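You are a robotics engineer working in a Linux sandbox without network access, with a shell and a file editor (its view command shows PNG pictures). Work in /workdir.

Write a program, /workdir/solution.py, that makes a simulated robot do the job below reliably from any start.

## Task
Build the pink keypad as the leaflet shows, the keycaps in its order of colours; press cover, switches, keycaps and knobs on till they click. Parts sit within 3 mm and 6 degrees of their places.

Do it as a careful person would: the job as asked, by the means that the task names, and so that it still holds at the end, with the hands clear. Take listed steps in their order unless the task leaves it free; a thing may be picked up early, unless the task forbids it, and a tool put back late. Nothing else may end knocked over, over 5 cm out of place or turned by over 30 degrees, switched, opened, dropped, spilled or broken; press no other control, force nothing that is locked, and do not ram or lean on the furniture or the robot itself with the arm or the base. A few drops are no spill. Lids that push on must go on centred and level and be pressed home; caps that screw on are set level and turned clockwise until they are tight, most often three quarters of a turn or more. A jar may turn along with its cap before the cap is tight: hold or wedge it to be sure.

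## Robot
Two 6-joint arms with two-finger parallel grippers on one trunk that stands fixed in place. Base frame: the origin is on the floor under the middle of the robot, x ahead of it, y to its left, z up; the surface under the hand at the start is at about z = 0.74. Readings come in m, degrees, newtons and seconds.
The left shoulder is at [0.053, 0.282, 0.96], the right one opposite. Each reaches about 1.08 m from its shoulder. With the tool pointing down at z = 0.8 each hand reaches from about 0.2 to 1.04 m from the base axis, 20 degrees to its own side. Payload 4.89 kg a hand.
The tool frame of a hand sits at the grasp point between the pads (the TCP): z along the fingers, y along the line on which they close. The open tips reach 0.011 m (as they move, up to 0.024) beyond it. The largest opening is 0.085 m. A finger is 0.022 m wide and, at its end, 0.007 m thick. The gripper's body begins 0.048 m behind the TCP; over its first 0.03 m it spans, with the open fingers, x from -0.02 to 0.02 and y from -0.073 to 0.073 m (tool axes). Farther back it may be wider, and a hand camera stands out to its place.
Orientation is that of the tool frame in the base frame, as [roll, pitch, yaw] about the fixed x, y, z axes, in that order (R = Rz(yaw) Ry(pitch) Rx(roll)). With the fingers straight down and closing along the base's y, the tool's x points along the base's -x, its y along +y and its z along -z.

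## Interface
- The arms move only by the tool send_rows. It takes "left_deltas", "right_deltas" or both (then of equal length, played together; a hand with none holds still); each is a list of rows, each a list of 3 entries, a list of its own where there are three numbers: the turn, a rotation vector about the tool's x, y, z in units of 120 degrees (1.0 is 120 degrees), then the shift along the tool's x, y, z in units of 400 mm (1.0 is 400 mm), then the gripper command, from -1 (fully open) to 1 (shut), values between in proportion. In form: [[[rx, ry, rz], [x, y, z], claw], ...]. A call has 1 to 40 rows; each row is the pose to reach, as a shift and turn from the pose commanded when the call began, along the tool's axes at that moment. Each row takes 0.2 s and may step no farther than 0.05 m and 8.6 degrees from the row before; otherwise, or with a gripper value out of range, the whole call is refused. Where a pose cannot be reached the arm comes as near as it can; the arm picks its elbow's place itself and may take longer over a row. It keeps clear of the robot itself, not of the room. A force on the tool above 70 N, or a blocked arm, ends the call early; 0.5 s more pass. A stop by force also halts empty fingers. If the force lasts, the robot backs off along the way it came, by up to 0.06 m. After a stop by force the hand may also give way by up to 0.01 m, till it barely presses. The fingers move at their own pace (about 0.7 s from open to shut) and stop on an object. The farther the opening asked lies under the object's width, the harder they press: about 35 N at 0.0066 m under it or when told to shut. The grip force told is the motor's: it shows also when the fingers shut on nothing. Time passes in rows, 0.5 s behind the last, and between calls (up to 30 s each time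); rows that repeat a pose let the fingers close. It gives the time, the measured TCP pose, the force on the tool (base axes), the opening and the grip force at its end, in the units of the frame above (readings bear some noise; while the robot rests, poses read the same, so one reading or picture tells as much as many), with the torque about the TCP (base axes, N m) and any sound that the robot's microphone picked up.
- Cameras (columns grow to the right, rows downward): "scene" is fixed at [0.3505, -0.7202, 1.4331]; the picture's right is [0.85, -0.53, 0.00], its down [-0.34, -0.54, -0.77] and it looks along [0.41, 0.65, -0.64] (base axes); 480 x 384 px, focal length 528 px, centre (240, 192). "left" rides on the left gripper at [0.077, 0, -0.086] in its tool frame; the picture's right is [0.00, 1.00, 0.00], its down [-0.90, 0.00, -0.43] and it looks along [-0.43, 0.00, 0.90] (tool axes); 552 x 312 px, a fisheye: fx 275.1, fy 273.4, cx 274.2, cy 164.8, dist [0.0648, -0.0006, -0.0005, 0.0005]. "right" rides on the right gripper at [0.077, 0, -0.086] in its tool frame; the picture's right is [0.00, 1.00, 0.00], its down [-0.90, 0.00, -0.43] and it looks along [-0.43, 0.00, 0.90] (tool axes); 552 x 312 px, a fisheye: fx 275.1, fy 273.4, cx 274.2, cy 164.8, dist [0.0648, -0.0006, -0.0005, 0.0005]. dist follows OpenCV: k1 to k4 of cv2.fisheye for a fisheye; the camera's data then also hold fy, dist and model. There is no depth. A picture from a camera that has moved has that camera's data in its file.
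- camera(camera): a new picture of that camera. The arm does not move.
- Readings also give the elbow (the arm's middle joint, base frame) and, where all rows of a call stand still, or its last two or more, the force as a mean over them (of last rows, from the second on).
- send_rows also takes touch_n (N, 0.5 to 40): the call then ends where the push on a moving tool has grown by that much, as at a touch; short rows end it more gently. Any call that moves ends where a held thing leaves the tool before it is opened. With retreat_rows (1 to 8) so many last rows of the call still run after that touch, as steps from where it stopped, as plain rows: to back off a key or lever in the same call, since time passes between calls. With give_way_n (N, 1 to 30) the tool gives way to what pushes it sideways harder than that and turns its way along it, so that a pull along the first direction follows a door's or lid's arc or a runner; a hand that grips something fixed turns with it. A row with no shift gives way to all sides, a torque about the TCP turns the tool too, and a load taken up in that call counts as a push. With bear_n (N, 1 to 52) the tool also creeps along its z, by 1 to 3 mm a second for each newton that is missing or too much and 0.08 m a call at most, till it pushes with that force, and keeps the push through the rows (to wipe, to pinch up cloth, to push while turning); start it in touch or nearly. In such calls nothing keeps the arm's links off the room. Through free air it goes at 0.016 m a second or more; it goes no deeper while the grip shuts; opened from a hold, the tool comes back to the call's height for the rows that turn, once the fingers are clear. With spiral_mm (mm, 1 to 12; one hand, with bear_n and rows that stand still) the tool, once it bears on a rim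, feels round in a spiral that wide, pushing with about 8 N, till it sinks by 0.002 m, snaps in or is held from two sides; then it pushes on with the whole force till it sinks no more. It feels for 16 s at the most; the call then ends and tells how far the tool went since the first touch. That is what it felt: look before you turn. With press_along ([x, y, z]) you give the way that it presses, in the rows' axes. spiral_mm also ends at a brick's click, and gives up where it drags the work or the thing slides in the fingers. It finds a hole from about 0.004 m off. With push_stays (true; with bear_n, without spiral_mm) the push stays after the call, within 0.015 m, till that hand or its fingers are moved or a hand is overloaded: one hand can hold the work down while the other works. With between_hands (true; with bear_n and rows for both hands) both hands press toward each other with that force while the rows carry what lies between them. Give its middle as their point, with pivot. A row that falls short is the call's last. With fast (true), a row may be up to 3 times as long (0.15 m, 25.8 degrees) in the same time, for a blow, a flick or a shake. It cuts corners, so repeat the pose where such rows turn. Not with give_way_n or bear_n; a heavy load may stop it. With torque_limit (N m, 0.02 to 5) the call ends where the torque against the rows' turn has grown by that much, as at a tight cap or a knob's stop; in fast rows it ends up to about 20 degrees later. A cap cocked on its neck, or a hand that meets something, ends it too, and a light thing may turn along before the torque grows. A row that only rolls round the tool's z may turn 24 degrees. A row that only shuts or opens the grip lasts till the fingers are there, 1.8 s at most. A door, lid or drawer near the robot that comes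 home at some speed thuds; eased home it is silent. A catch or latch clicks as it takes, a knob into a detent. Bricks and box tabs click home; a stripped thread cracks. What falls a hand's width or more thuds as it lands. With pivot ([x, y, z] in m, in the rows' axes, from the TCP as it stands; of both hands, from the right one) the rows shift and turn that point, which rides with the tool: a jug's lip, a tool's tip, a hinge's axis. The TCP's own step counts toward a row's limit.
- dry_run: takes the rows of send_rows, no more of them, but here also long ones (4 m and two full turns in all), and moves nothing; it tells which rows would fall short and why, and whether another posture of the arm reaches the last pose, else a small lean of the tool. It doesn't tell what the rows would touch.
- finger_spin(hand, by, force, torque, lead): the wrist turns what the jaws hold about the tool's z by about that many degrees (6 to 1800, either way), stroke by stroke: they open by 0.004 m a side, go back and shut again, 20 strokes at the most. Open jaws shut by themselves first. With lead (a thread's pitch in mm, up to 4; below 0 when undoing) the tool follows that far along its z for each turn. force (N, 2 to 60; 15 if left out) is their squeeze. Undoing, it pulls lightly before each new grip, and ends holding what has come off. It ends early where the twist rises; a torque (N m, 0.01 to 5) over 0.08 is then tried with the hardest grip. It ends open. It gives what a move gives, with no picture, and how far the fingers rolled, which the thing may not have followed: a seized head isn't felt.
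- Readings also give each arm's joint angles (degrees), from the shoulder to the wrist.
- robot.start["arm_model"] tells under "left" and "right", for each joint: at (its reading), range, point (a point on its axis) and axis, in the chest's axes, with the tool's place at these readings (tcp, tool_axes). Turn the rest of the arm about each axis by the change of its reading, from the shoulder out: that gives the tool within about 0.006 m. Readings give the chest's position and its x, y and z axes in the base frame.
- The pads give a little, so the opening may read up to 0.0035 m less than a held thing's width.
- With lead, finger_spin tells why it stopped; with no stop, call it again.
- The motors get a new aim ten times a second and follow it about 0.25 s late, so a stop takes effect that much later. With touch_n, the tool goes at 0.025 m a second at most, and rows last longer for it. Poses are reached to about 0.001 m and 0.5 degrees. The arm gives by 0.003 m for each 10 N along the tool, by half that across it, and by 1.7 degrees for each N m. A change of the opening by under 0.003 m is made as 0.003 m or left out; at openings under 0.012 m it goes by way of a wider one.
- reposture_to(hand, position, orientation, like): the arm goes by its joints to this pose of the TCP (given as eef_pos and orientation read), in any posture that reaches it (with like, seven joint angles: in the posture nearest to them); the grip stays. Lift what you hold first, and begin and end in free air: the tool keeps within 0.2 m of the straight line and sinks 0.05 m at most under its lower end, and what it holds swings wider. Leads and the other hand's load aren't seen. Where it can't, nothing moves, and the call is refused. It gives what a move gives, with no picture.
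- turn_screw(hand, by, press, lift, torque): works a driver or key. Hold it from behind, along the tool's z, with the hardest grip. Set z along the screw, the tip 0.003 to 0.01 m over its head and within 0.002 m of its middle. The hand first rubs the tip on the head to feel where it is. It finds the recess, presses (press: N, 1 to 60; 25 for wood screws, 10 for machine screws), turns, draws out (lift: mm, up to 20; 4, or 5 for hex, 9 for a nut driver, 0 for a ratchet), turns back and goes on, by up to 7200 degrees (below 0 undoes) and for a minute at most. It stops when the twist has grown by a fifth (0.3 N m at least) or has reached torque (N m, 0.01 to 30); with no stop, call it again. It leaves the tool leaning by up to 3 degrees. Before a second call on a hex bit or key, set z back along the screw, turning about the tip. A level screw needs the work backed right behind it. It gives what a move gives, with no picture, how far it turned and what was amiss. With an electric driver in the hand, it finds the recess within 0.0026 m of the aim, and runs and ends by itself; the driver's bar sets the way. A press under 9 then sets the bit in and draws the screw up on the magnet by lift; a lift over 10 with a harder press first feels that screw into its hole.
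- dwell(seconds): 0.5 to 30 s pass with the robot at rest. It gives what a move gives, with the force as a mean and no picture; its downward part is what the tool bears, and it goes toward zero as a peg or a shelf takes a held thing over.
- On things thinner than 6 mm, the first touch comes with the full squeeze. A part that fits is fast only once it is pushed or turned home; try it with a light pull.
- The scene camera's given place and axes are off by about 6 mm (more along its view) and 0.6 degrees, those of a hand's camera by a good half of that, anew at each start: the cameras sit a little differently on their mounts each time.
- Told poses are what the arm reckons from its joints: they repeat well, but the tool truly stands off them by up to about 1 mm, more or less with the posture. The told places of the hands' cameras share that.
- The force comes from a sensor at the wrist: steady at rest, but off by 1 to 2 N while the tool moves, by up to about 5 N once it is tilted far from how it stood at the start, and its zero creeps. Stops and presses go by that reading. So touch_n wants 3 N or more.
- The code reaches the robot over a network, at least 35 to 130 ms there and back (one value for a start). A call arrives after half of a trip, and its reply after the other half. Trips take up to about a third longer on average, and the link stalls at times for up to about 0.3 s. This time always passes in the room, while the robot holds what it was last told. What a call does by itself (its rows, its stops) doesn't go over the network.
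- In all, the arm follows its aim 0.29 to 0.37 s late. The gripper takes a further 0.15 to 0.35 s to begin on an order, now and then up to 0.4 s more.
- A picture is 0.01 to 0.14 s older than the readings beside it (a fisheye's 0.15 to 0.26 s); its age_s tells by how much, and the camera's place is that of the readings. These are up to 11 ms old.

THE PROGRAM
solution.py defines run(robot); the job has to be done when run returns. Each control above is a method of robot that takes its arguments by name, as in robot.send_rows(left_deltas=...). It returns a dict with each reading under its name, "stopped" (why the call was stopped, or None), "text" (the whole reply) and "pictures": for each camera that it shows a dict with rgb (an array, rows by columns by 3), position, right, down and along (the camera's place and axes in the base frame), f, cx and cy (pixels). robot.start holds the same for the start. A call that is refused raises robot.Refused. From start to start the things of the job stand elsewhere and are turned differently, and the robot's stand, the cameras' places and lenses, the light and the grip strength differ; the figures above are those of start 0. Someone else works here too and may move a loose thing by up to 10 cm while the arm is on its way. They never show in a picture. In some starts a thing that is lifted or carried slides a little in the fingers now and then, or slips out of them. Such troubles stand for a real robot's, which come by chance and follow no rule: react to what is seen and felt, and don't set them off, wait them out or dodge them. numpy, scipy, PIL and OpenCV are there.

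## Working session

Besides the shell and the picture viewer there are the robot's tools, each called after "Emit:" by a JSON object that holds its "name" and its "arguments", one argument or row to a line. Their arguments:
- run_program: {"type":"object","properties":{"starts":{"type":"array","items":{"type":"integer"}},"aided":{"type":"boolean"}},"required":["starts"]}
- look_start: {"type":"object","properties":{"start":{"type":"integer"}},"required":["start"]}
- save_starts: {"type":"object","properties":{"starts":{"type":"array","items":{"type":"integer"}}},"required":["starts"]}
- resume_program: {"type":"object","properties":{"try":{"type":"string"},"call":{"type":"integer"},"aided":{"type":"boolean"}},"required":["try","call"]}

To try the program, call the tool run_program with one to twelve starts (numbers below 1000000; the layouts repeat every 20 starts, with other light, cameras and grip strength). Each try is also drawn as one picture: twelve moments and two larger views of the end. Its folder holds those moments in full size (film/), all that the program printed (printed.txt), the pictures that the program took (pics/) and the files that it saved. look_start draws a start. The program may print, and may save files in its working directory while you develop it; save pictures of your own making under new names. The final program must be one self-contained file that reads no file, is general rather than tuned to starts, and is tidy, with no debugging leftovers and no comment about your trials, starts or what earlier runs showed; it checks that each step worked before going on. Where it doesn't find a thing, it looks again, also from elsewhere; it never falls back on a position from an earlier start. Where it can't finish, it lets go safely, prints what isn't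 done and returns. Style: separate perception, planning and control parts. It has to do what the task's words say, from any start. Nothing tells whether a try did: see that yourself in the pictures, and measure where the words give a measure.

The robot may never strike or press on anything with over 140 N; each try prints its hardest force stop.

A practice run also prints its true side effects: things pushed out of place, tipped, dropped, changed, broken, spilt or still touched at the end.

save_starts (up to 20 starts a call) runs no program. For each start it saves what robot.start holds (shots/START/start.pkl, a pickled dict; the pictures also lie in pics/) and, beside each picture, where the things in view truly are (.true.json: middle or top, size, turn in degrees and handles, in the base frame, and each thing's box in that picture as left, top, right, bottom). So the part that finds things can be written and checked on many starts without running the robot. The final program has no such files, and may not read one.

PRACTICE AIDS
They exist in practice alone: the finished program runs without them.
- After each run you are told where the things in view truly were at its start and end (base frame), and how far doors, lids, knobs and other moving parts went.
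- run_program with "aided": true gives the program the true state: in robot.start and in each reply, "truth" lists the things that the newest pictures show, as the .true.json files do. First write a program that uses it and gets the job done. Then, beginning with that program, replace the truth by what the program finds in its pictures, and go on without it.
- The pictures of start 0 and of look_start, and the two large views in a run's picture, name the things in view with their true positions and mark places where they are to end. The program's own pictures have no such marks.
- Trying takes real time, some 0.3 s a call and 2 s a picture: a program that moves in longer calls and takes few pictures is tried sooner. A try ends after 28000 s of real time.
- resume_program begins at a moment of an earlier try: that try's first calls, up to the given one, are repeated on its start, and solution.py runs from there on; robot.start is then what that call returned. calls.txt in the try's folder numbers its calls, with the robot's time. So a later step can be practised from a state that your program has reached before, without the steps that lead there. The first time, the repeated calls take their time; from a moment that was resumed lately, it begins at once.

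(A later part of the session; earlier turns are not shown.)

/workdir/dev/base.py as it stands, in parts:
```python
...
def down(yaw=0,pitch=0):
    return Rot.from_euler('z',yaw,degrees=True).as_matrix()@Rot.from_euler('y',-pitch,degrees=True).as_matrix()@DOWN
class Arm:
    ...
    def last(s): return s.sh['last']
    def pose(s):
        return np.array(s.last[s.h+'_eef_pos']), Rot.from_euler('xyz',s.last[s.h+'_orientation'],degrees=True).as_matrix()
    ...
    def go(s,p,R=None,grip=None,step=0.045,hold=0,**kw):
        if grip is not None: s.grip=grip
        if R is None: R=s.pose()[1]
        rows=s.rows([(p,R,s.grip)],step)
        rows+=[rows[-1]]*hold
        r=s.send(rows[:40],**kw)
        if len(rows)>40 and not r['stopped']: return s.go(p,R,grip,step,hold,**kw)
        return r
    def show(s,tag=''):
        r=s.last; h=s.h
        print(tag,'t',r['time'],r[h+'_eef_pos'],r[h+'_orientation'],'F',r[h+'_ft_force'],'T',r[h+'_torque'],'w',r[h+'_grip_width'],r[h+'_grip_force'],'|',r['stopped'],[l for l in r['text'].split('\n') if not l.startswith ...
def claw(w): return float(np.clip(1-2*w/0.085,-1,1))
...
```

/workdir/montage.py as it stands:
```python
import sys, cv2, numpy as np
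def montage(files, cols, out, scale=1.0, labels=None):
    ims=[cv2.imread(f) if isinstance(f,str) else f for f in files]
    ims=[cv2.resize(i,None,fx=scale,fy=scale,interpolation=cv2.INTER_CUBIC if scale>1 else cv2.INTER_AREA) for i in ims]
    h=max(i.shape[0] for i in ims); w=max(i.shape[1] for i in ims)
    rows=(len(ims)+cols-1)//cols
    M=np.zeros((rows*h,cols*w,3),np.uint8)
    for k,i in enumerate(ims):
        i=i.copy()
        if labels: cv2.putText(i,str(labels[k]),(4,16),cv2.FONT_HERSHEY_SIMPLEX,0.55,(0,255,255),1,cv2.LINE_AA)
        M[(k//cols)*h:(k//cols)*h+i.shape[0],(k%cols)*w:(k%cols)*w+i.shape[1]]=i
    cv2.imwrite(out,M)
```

View /workdir/viz/a.png

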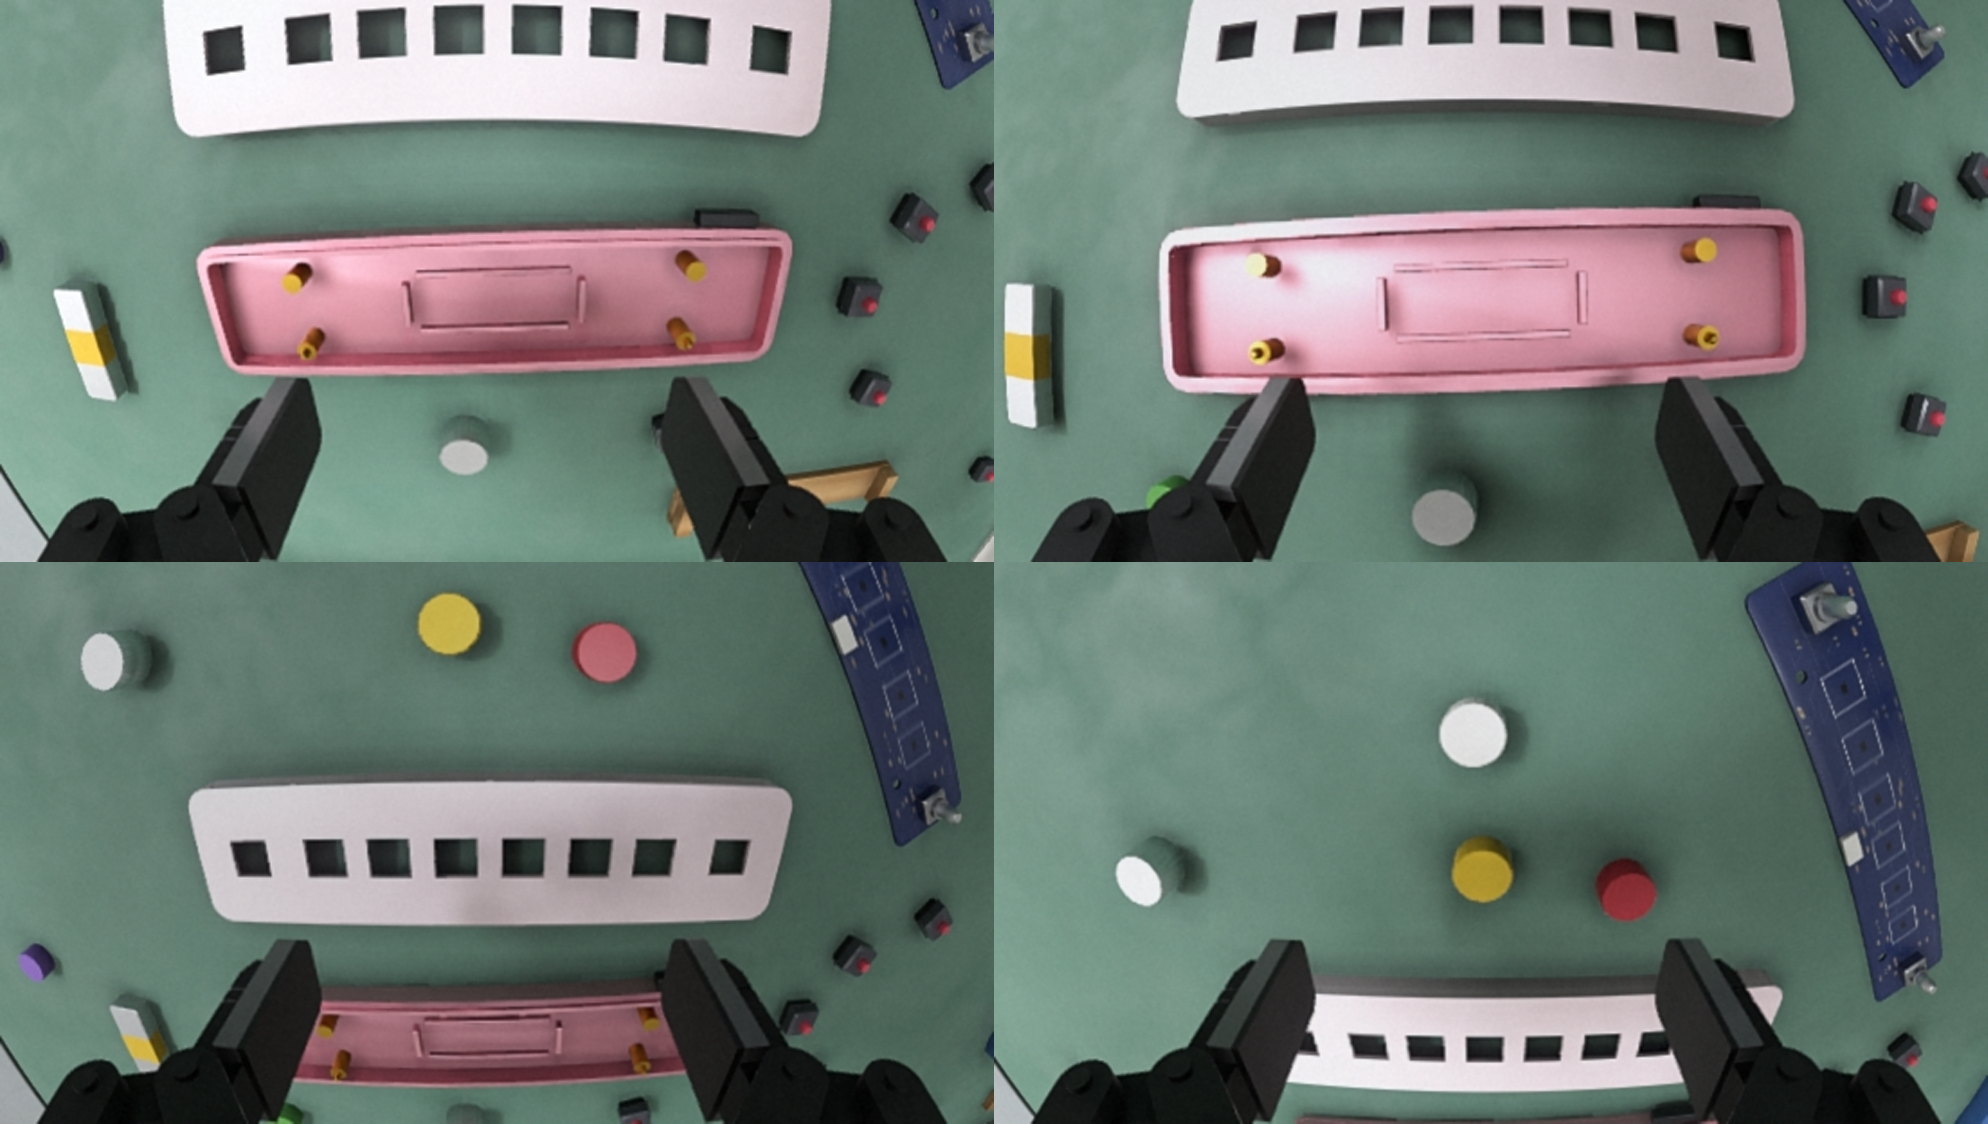

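View /workdir/viz/b.png

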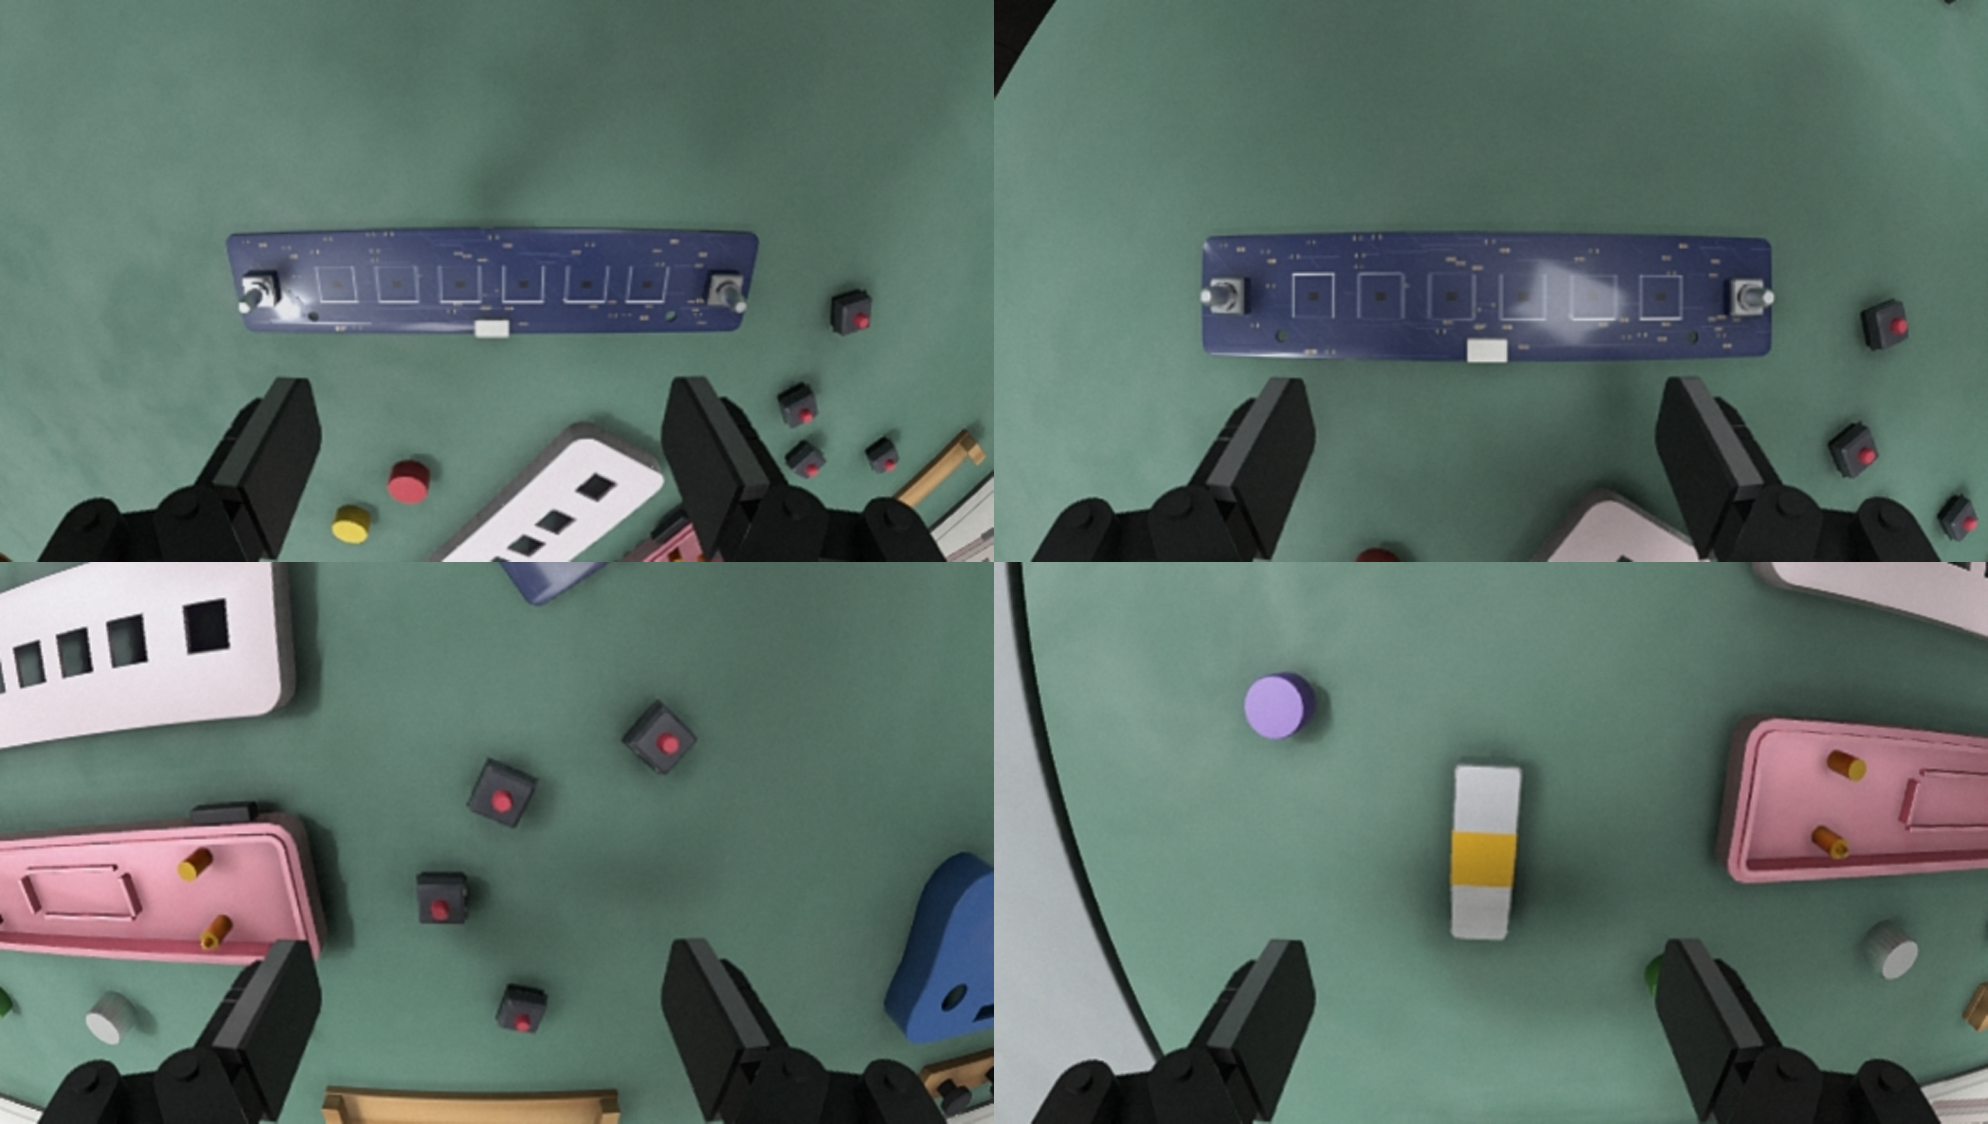

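View /workdir/viz/c.png

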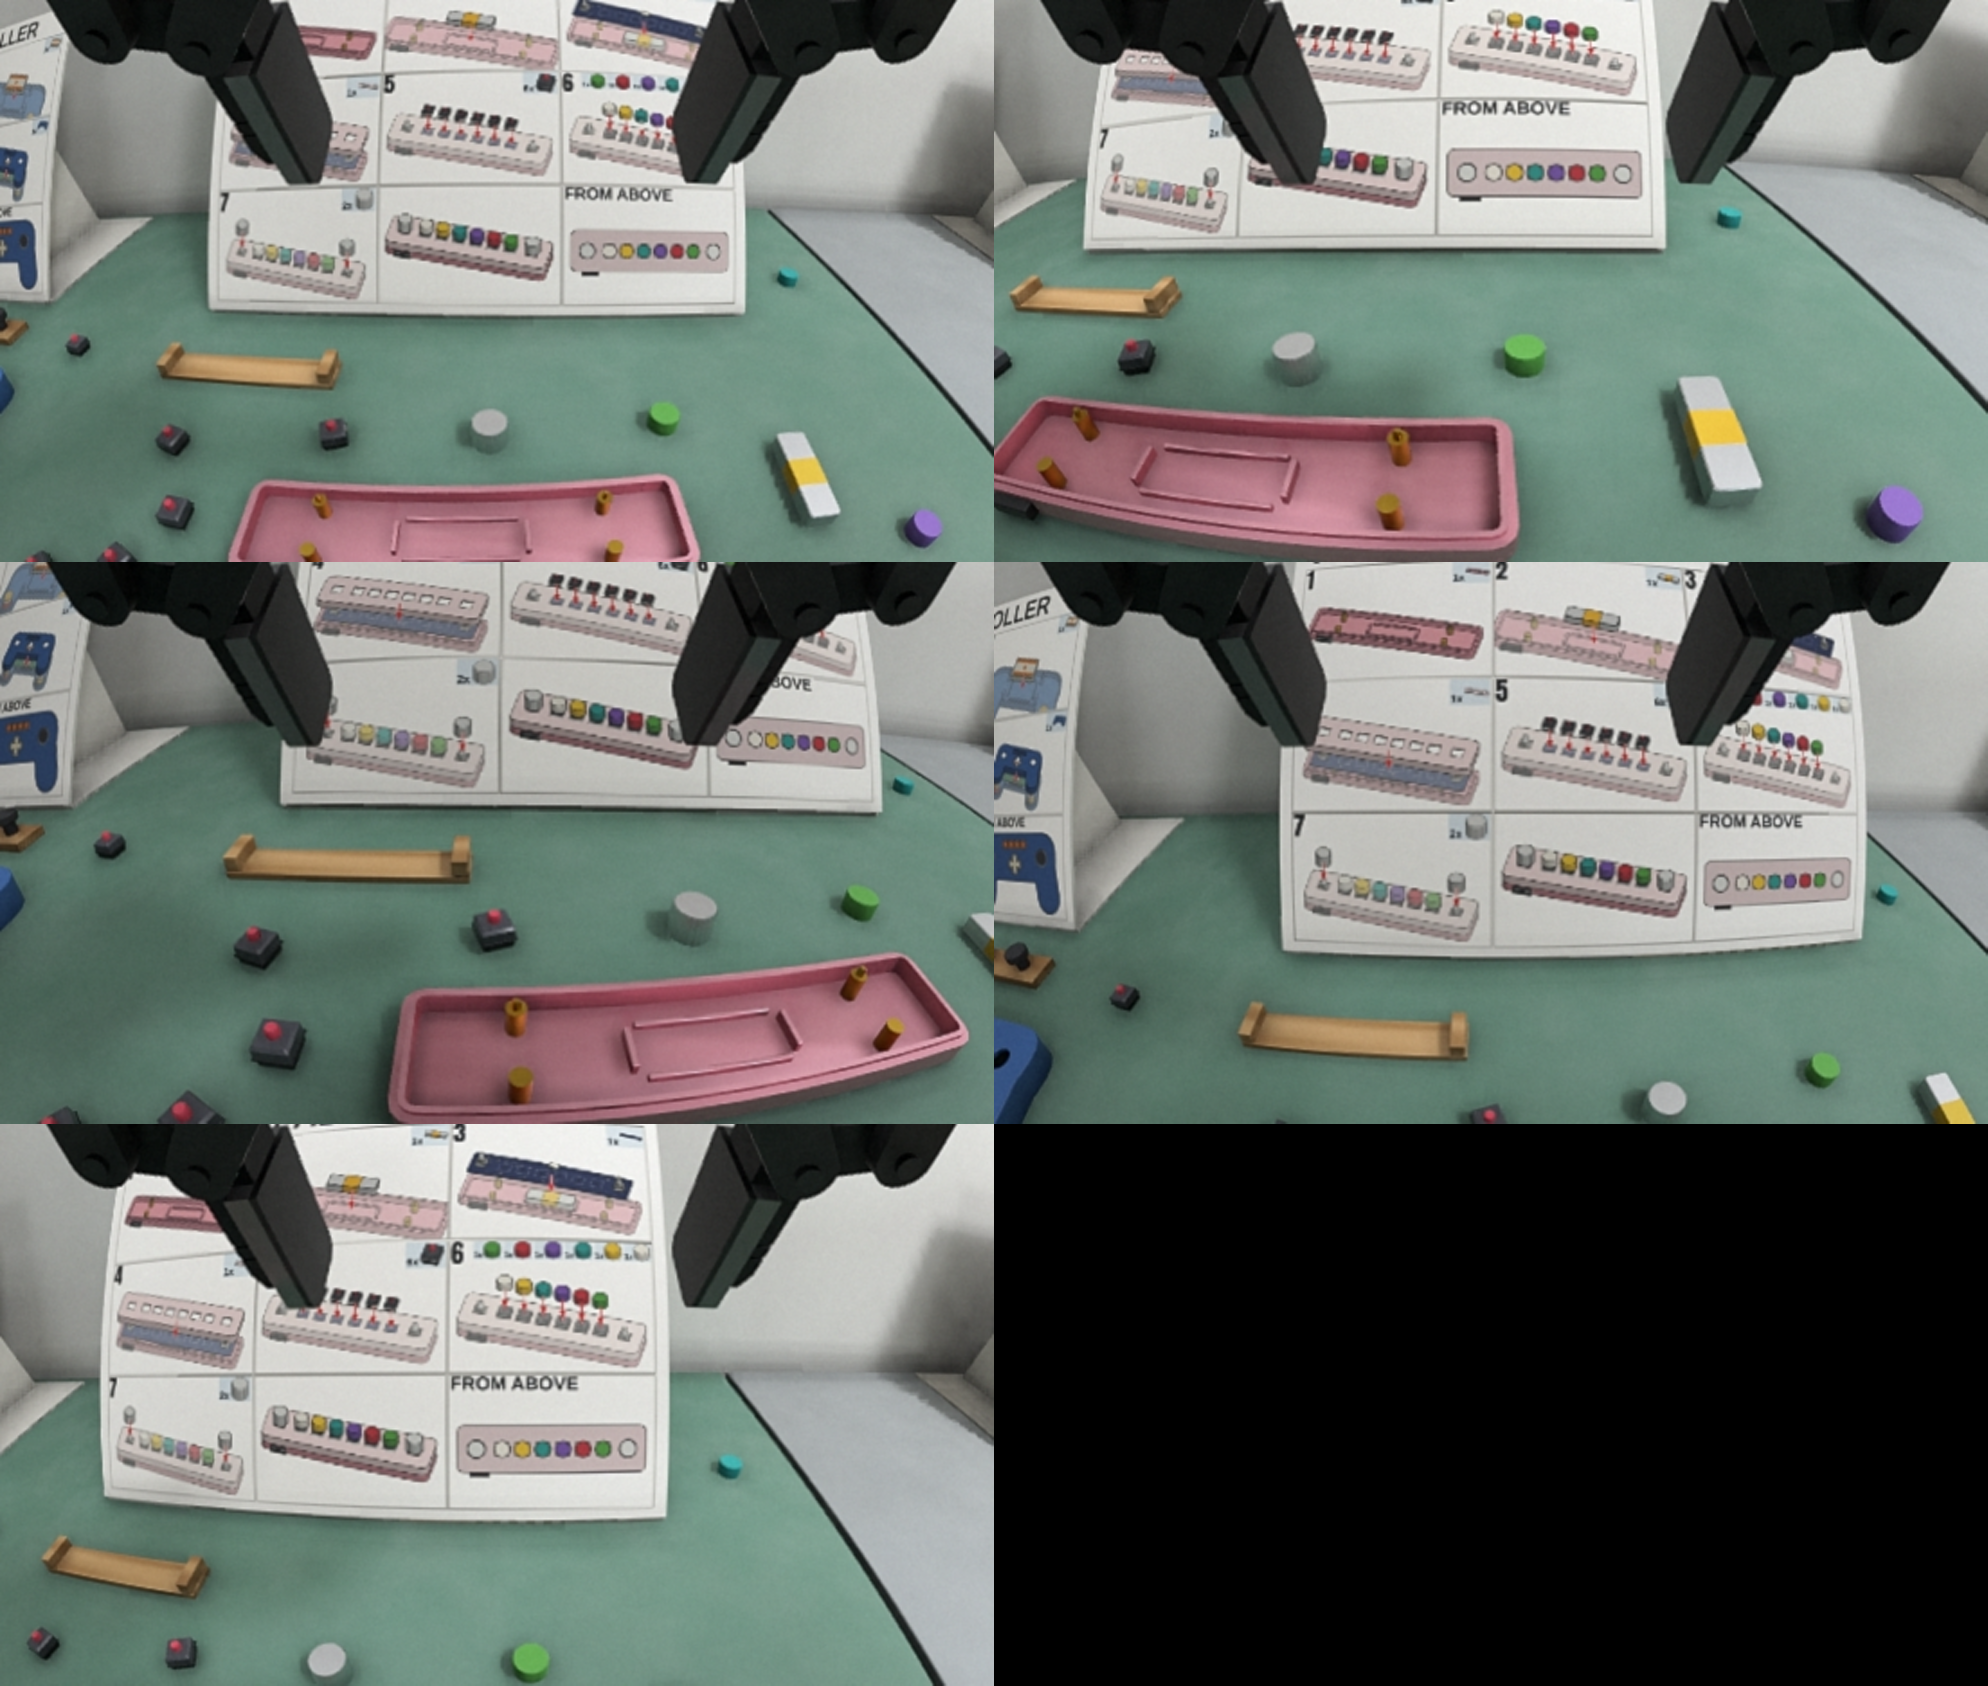

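```bash
cd /workdir; cat > dev/e2.py <<'E'
def run(robot):
    sh={'last':robot.start}
    A=Arm(robot,'right',sh); L=Arm(robot,'left',sh)
    shots=[]
    def snap(arm,tag):
        r=robot.camera(camera=arm.h)
        shots.append((tag,r['pictures'][arm.h],arm.pose(),arm.last[arm.h+'_joint angles'],arm.last[arm.h+'_grip_width']))
    r=L.go([0.45,0.45,1.0])
    def look(tag,xy,h,yaw=0,pitch=0,z=.75,ray=0):
        R=down(yaw,pitch)
        cam=np.array([.077,0,-.086]); a=np.radians(25.5+ray); al=np.array([-np.sin(a),0,np.cos(a)])
        p=np.array([xy[0],xy[1],z])-R@(cam+al*h)
        p0,R0=A.pose()
        if np.linalg.norm(p-p0)>.05 or Rot.from_matrix(R0.T@R).magnitude()>.3:
            A.go([p0[0],p0[1],max(p0[2],.84)]); A.go([p[0],p[1],max(p[2],.84)],R)
        r=A.go(p,R,hold=3); print(tag,p.round(4),end=' '); A.show(); snap(A,tag)
    c=(.62,-.1)
    for yaw,pitch,h in [(0,0,.17),(0,-25,.19),(0,20,.18),(45,0,.2),(90,0,.22),(90,-20,.22),(135,0,.22),(0,0,.25),(-45,0,.2),(-90,0,.22),(-135,0,.22)]:
        look('cover',c,h,yaw,pitch)
    A.go([.62,-.1,.86],down(-60))
    look('coverlow',c,.10,0,35)
    c=(.704,-.101)
    for yaw,pitch,h in [(0,0,.16),(0,-25,.17),(0,25,.13),(70,0,.19),(150,0,.17),(70,10,.2),(-70,0,.19),(-150,0,.17),(-70,10,.2)]:
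        look('case',c,h,yaw,pitch)
    look('caseend',(.704,-.17),.09,0,30)
    look('caseend',(.704,-.03),.09,0,30)
    c=(.531,.033)
    for yaw,pitch,h in [(-55,0,.15),(-55,-25,.17),(-55,25,.13),(0,0,.2),(70,0,.19),(125,0,.15),(35,10,.2)]:
        look('board',c,h,yaw,pitch)
    look('enc',(.531-.087*.819,.033-.087*.574),.07,-55,38,ray=-10)
    look('usb',c,.07,-55,38,ray=-10)
    look('sw',(.655,.107),.07,-39,38,ray=-10)
    look('sw',(.655,.107),.07,51,38,ray=-10)
    look('sw',(.655,.107),.12,6,0,ray=-15)
    look('cap',(.505,-.113),.07,0,38,ray=-10)
    look('bat',(.728,-.279),.08,87,38,ray=-10)
    look('bat',(.728,-.279),.09,-3,38,ray=-10)
    A.go([.55,-.25,.85],down(0))
    for w in (.06,.04,.02,0):
        A.go([.55,-.25,.85],down(0),grip=claw(w),hold=5); A.show(); snap(A,'fingers')
    pickle.dump(shots,open('e2.pkl','wb'))
E
cat dev/base.py dev/e2.py > solution.py
```

```text
(no output)
```

Emit:
{"name": "run_program", "arguments": {
  "starts": [0]
}}

```text
start 0: the program ran to its end; ended at 212 s after 163 calls; force stops 0; side effects: none; picture: runs/003_start0/film.png
truly, at the start (base frame, m): keypad case middle [0.704, -0.101, 0.75], turned -88.0 degrees; keypad battery middle [0.728, -0.279, 0.745], turned -3.0 degrees; keypad board middle [0.531, 0.033, 0.75], turned -145.0 degrees; keypad cover middle [0.62, -0.1, 0.746], turned -90.0 degrees; key switch middle [0.655, 0.107, 0.748], turned 141.0 degrees; white keycap middle [0.505, -0.113, 0.745], turned 86.0 degrees; key switch middle [0.706, 0.045, 0.748], turned 89.0 degrees; yellow keycap middle [0.547, -0.111, 0.745], turned 161.0 degrees; key switch middle [0.672, 0.063, 0.748], turned -24.0 degrees; teal keycap middle [0.931, -0.373, 0.745], turned -1.0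 degrees; key switch middle [0.829, 0.213, 0.748], turned -95.0 degrees; purple keycap middle [0.682, -0.336, 0.745], turned 155.0 degrees; key switch middle [0.768, -0.027, 0.748], turned -71.0 degrees; red keycap middle [0.555, -0.066, 0.745], turned 157.0 degrees; key switch middle [0.752, 0.071, 0.748], turned -104.0 degrees; green keycap middle [0.779, -0.212, 0.745], turned 73.0 degrees
truly, at the end (base frame, m): keypad case middle [0.704, -0.101, 0.75], turned -88.0 degrees; keypad battery middle [0.728, -0.279, 0.745], turned -3.0 degrees; keypad board middle [0.531, 0.033, 0.75], turned -145.0 degrees; keypad cover middle [0.62, -0.1, 0.746], turned -90.0 degrees; key switch middle [0.655, 0.107, 0.748], turned 141.0 degrees; white keycap middle [0.505, -0.113, 0.745], turned 86.0 degrees; key switch middle [0.706, 0.045, 0.748], turned 89.0 degrees; yellow keycap middle [0.547, -0.111, 0.745], turned 161.0 degrees; key switch middle [0.672, 0.063, 0.748], turned -24.0 degrees; teal keycap middle [0.931, -0.373, 0.745], turned -1.0 degrees; key switch middle [0.829, 0.213, 0.748], turned -95.0 degrees; purple keycap middle [0.682, -0.336, 0.745], turned 155.0 degrees; key switch middle [0.768, -0.027, 0.748], turned -71.0 degrees; red keycap middle [0.555, -0.066, 0.745], turned 157.0 degrees; key switch middle [0.752, 0.071, 0.748], turned -104.0 degrees; green keycap middle [0.779, -0.212, 0.745], turned 73.0 degrees
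24.9, 124.8] F [-0.6, 0.3, 0.5] T [-0.03, -0.09, 0.0] w 0.0851 0.1 | None []
board [0.5343 0.0282 0.7873]  t 135.4 [0.534, 0.029, 0.7868] [-179.8, 25.0, 125.3] F [-0.2, -0.2, -0.4] T [-0.01, -0.06, 0.01] w 0.0851 0.0 | None []
board [0.5219 0.033  0.8445]  t 140.6 [0.5224, 0.0325, 0.8438] [179.9, 0.2, 179.9] F [-0.7, 0.2, 0.3] T [-0.02, -0.1, 0.0] w 0.0851 0.1 | None []
board [0.5294 0.0285 0.8355]  t 145.7 [0.5304, 0.0286, 0.8355] [179.9, -0.2, -110.1] F [-1.2, -0.2, -0.2] T [0.03, -0.17, 0.01] w 0.0851 0.0 | None []
board [0.5239 0.0432 0.7994]  t 150.4 [0.5241, 0.0429, 0.799] [-179.9, 0.1, -55.3] F [-0.1, -0.8, 1.5] T [0.1, -0.02, 0.01] w 0.0851 0.0 | None []
board [0.5102 0.0184 0.8415]  t 156.2 [0.5099, 0.0185, 0.8418] [-180.0, 10.0, -145.0] F [-0.6, -0.1, 0.3] T [0.01, -0.08, 0.0] w 0.0851 0.1 | None []
enc [ 0.4926 -0.0639  0.7713]  t 162.1 [0.4931, -0.0645, 0.7717] [179.9, 37.9, 124.7] F [-0.1, -1.2, -0.3] T [0.11, -0.06, 0.06] w 0.0851 0.0 | None []
usb [ 0.5639 -0.014   0.7713]  t 166.4 [0.564, -0.0139, 0.7707] [179.5, 38.4, 125.0] F [-0.2, -0.9, -0.3] T [0.08, -0.07, 0.06] w 0.0851 0.0 | None []
sw [0.6996 0.0709 0.7713]  t 170.9 [0.7002, 0.071, 0.7709] [179.8, 38.2, 140.8] F [-0.1, -0.4, -0.7] T [0.01, -0.08, 0.03] w 0.0851 0.1 | None []
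sw [0.6911 0.1516 0.7713]  t 177.0 [0.6906, 0.1519, 0.7708] [179.7, 38.0, -129.3] F [0.0, 0.5, 1.3] T [-0.13, 0.07, -0.02] w 0.0851 0.0 | None []
sw [0.7098 0.1128 0.782 ]  t 182.3 [0.7103, 0.1131, 0.7821] [179.8, 0.2, -174.0] F [-0.5, 0.2, 0.2] T [-0.03, -0.07, 0.0] w 0.0851 0.0 | None []
cap [ 0.5624 -0.113   0.7713]  t 188.9 [0.5626, -0.1132, 0.7721] [-179.7, 38.0, -179.7] F [-0.2, -0.4, 0.0] T [0.05, -0.02, 0.03] w 0.0851 0.2 | None []
bat [ 0.7306 -0.2298  0.7772]  t 194.9 [0.7309, -0.2295, 0.7767] [-179.6, 37.9, -92.9] F [0.1, 0.6, 0.7] T [-0.1, 0.04, 0.03] w 0.0851 0.0 | None []
bat [ 0.7692 -0.2812  0.7832]  t 201.0 [0.7693, -0.2811, 0.7833] [-179.8, 38.0, 177.3] F [0.6, -0.7, -0.2] T [0.07, 0.05, 0.06] w 0.0851 0.0 | None []
 t 205.1 [0.5498, -0.2503, 0.8498] [-179.8, -0.3, -179.8] F [-1.2, -0.2, -0.1] T [0.03, -0.17, 0.0] w 0.0604 0.2 | None []
 t 207.2 [0.5498, -0.2504, 0.8499] [179.8, 0.0, -179.8] F [-0.3, -0.3, -0.2] T [0.05, -0.04, 0.01] w 0.0405 0.0 | None []
 t 209.3 [0.5504, -0.2494, 0.8502] [179.8, 0.0, 179.7] F [-0.4, -0.4, -0.5] T [0.07, -0.06, -0.01] w 0.0203 0.1 | None []
 t 211.3 [0.5499, -0.2503, 0.85] [-179.8, -0.3, -179.8] F [-0.5, -0.6, -0.6] T [0.1, -0.07, 0.01] w 0.0 26.2 | None []
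```

```bash
cd /workdir; cat > v.py <<'E'
import pickle,sys,cv2,numpy as np
from montage import montage
def bgr(p): return p['rgb'][:,:,::-1].copy()
E
python3 -c "
from v import *
S=pickle.load(open('runs/003_start0/e2.pkl','rb'))
print([(i,s[0]) for i,s in enumerate(S)])
montage([bgr(S[i][1])[::-1,::-1].copy() for i in (11,21,22,30,31,14)],2,'viz/a.png',1.8)
montage([bgr(S[i][1])[10:220,150:400][::-1,::-1].copy() for i in (32,33,34,35,36,37)],3,'viz/b.png',2.6)
"
```

```text
[(0, 'cover'), (1, 'cover'), (2, 'cover'), (3, 'cover'), (4, 'cover'), (5, 'cover'), (6, 'cover'), (7, 'cover'), (8, 'cover'), (9, 'cover'), (10, 'cover'), (11, 'coverlow'), (12, 'case'), (13, 'case'), (14, 'case'), (15, 'case'), (16, 'case'), (17, 'case'), (18, 'case'), (19, 'case'), (20, 'case'), (21, 'caseend'), (22, 'caseend'), (23, 'board'), (24, 'board'), (25, 'board'), (26, 'board'), (27, 'board'), (28, 'board'), (29, 'board'), (30, 'enc'), (31, 'usb'), (32, 'sw'), (33, 'sw'), (34, 'sw'), (35, 'cap'), (36, 'bat'), (37, 'bat'), (38, 'fingers'), (39, 'fingers'), (40, 'fingers'), (41, 'fingers')]
```

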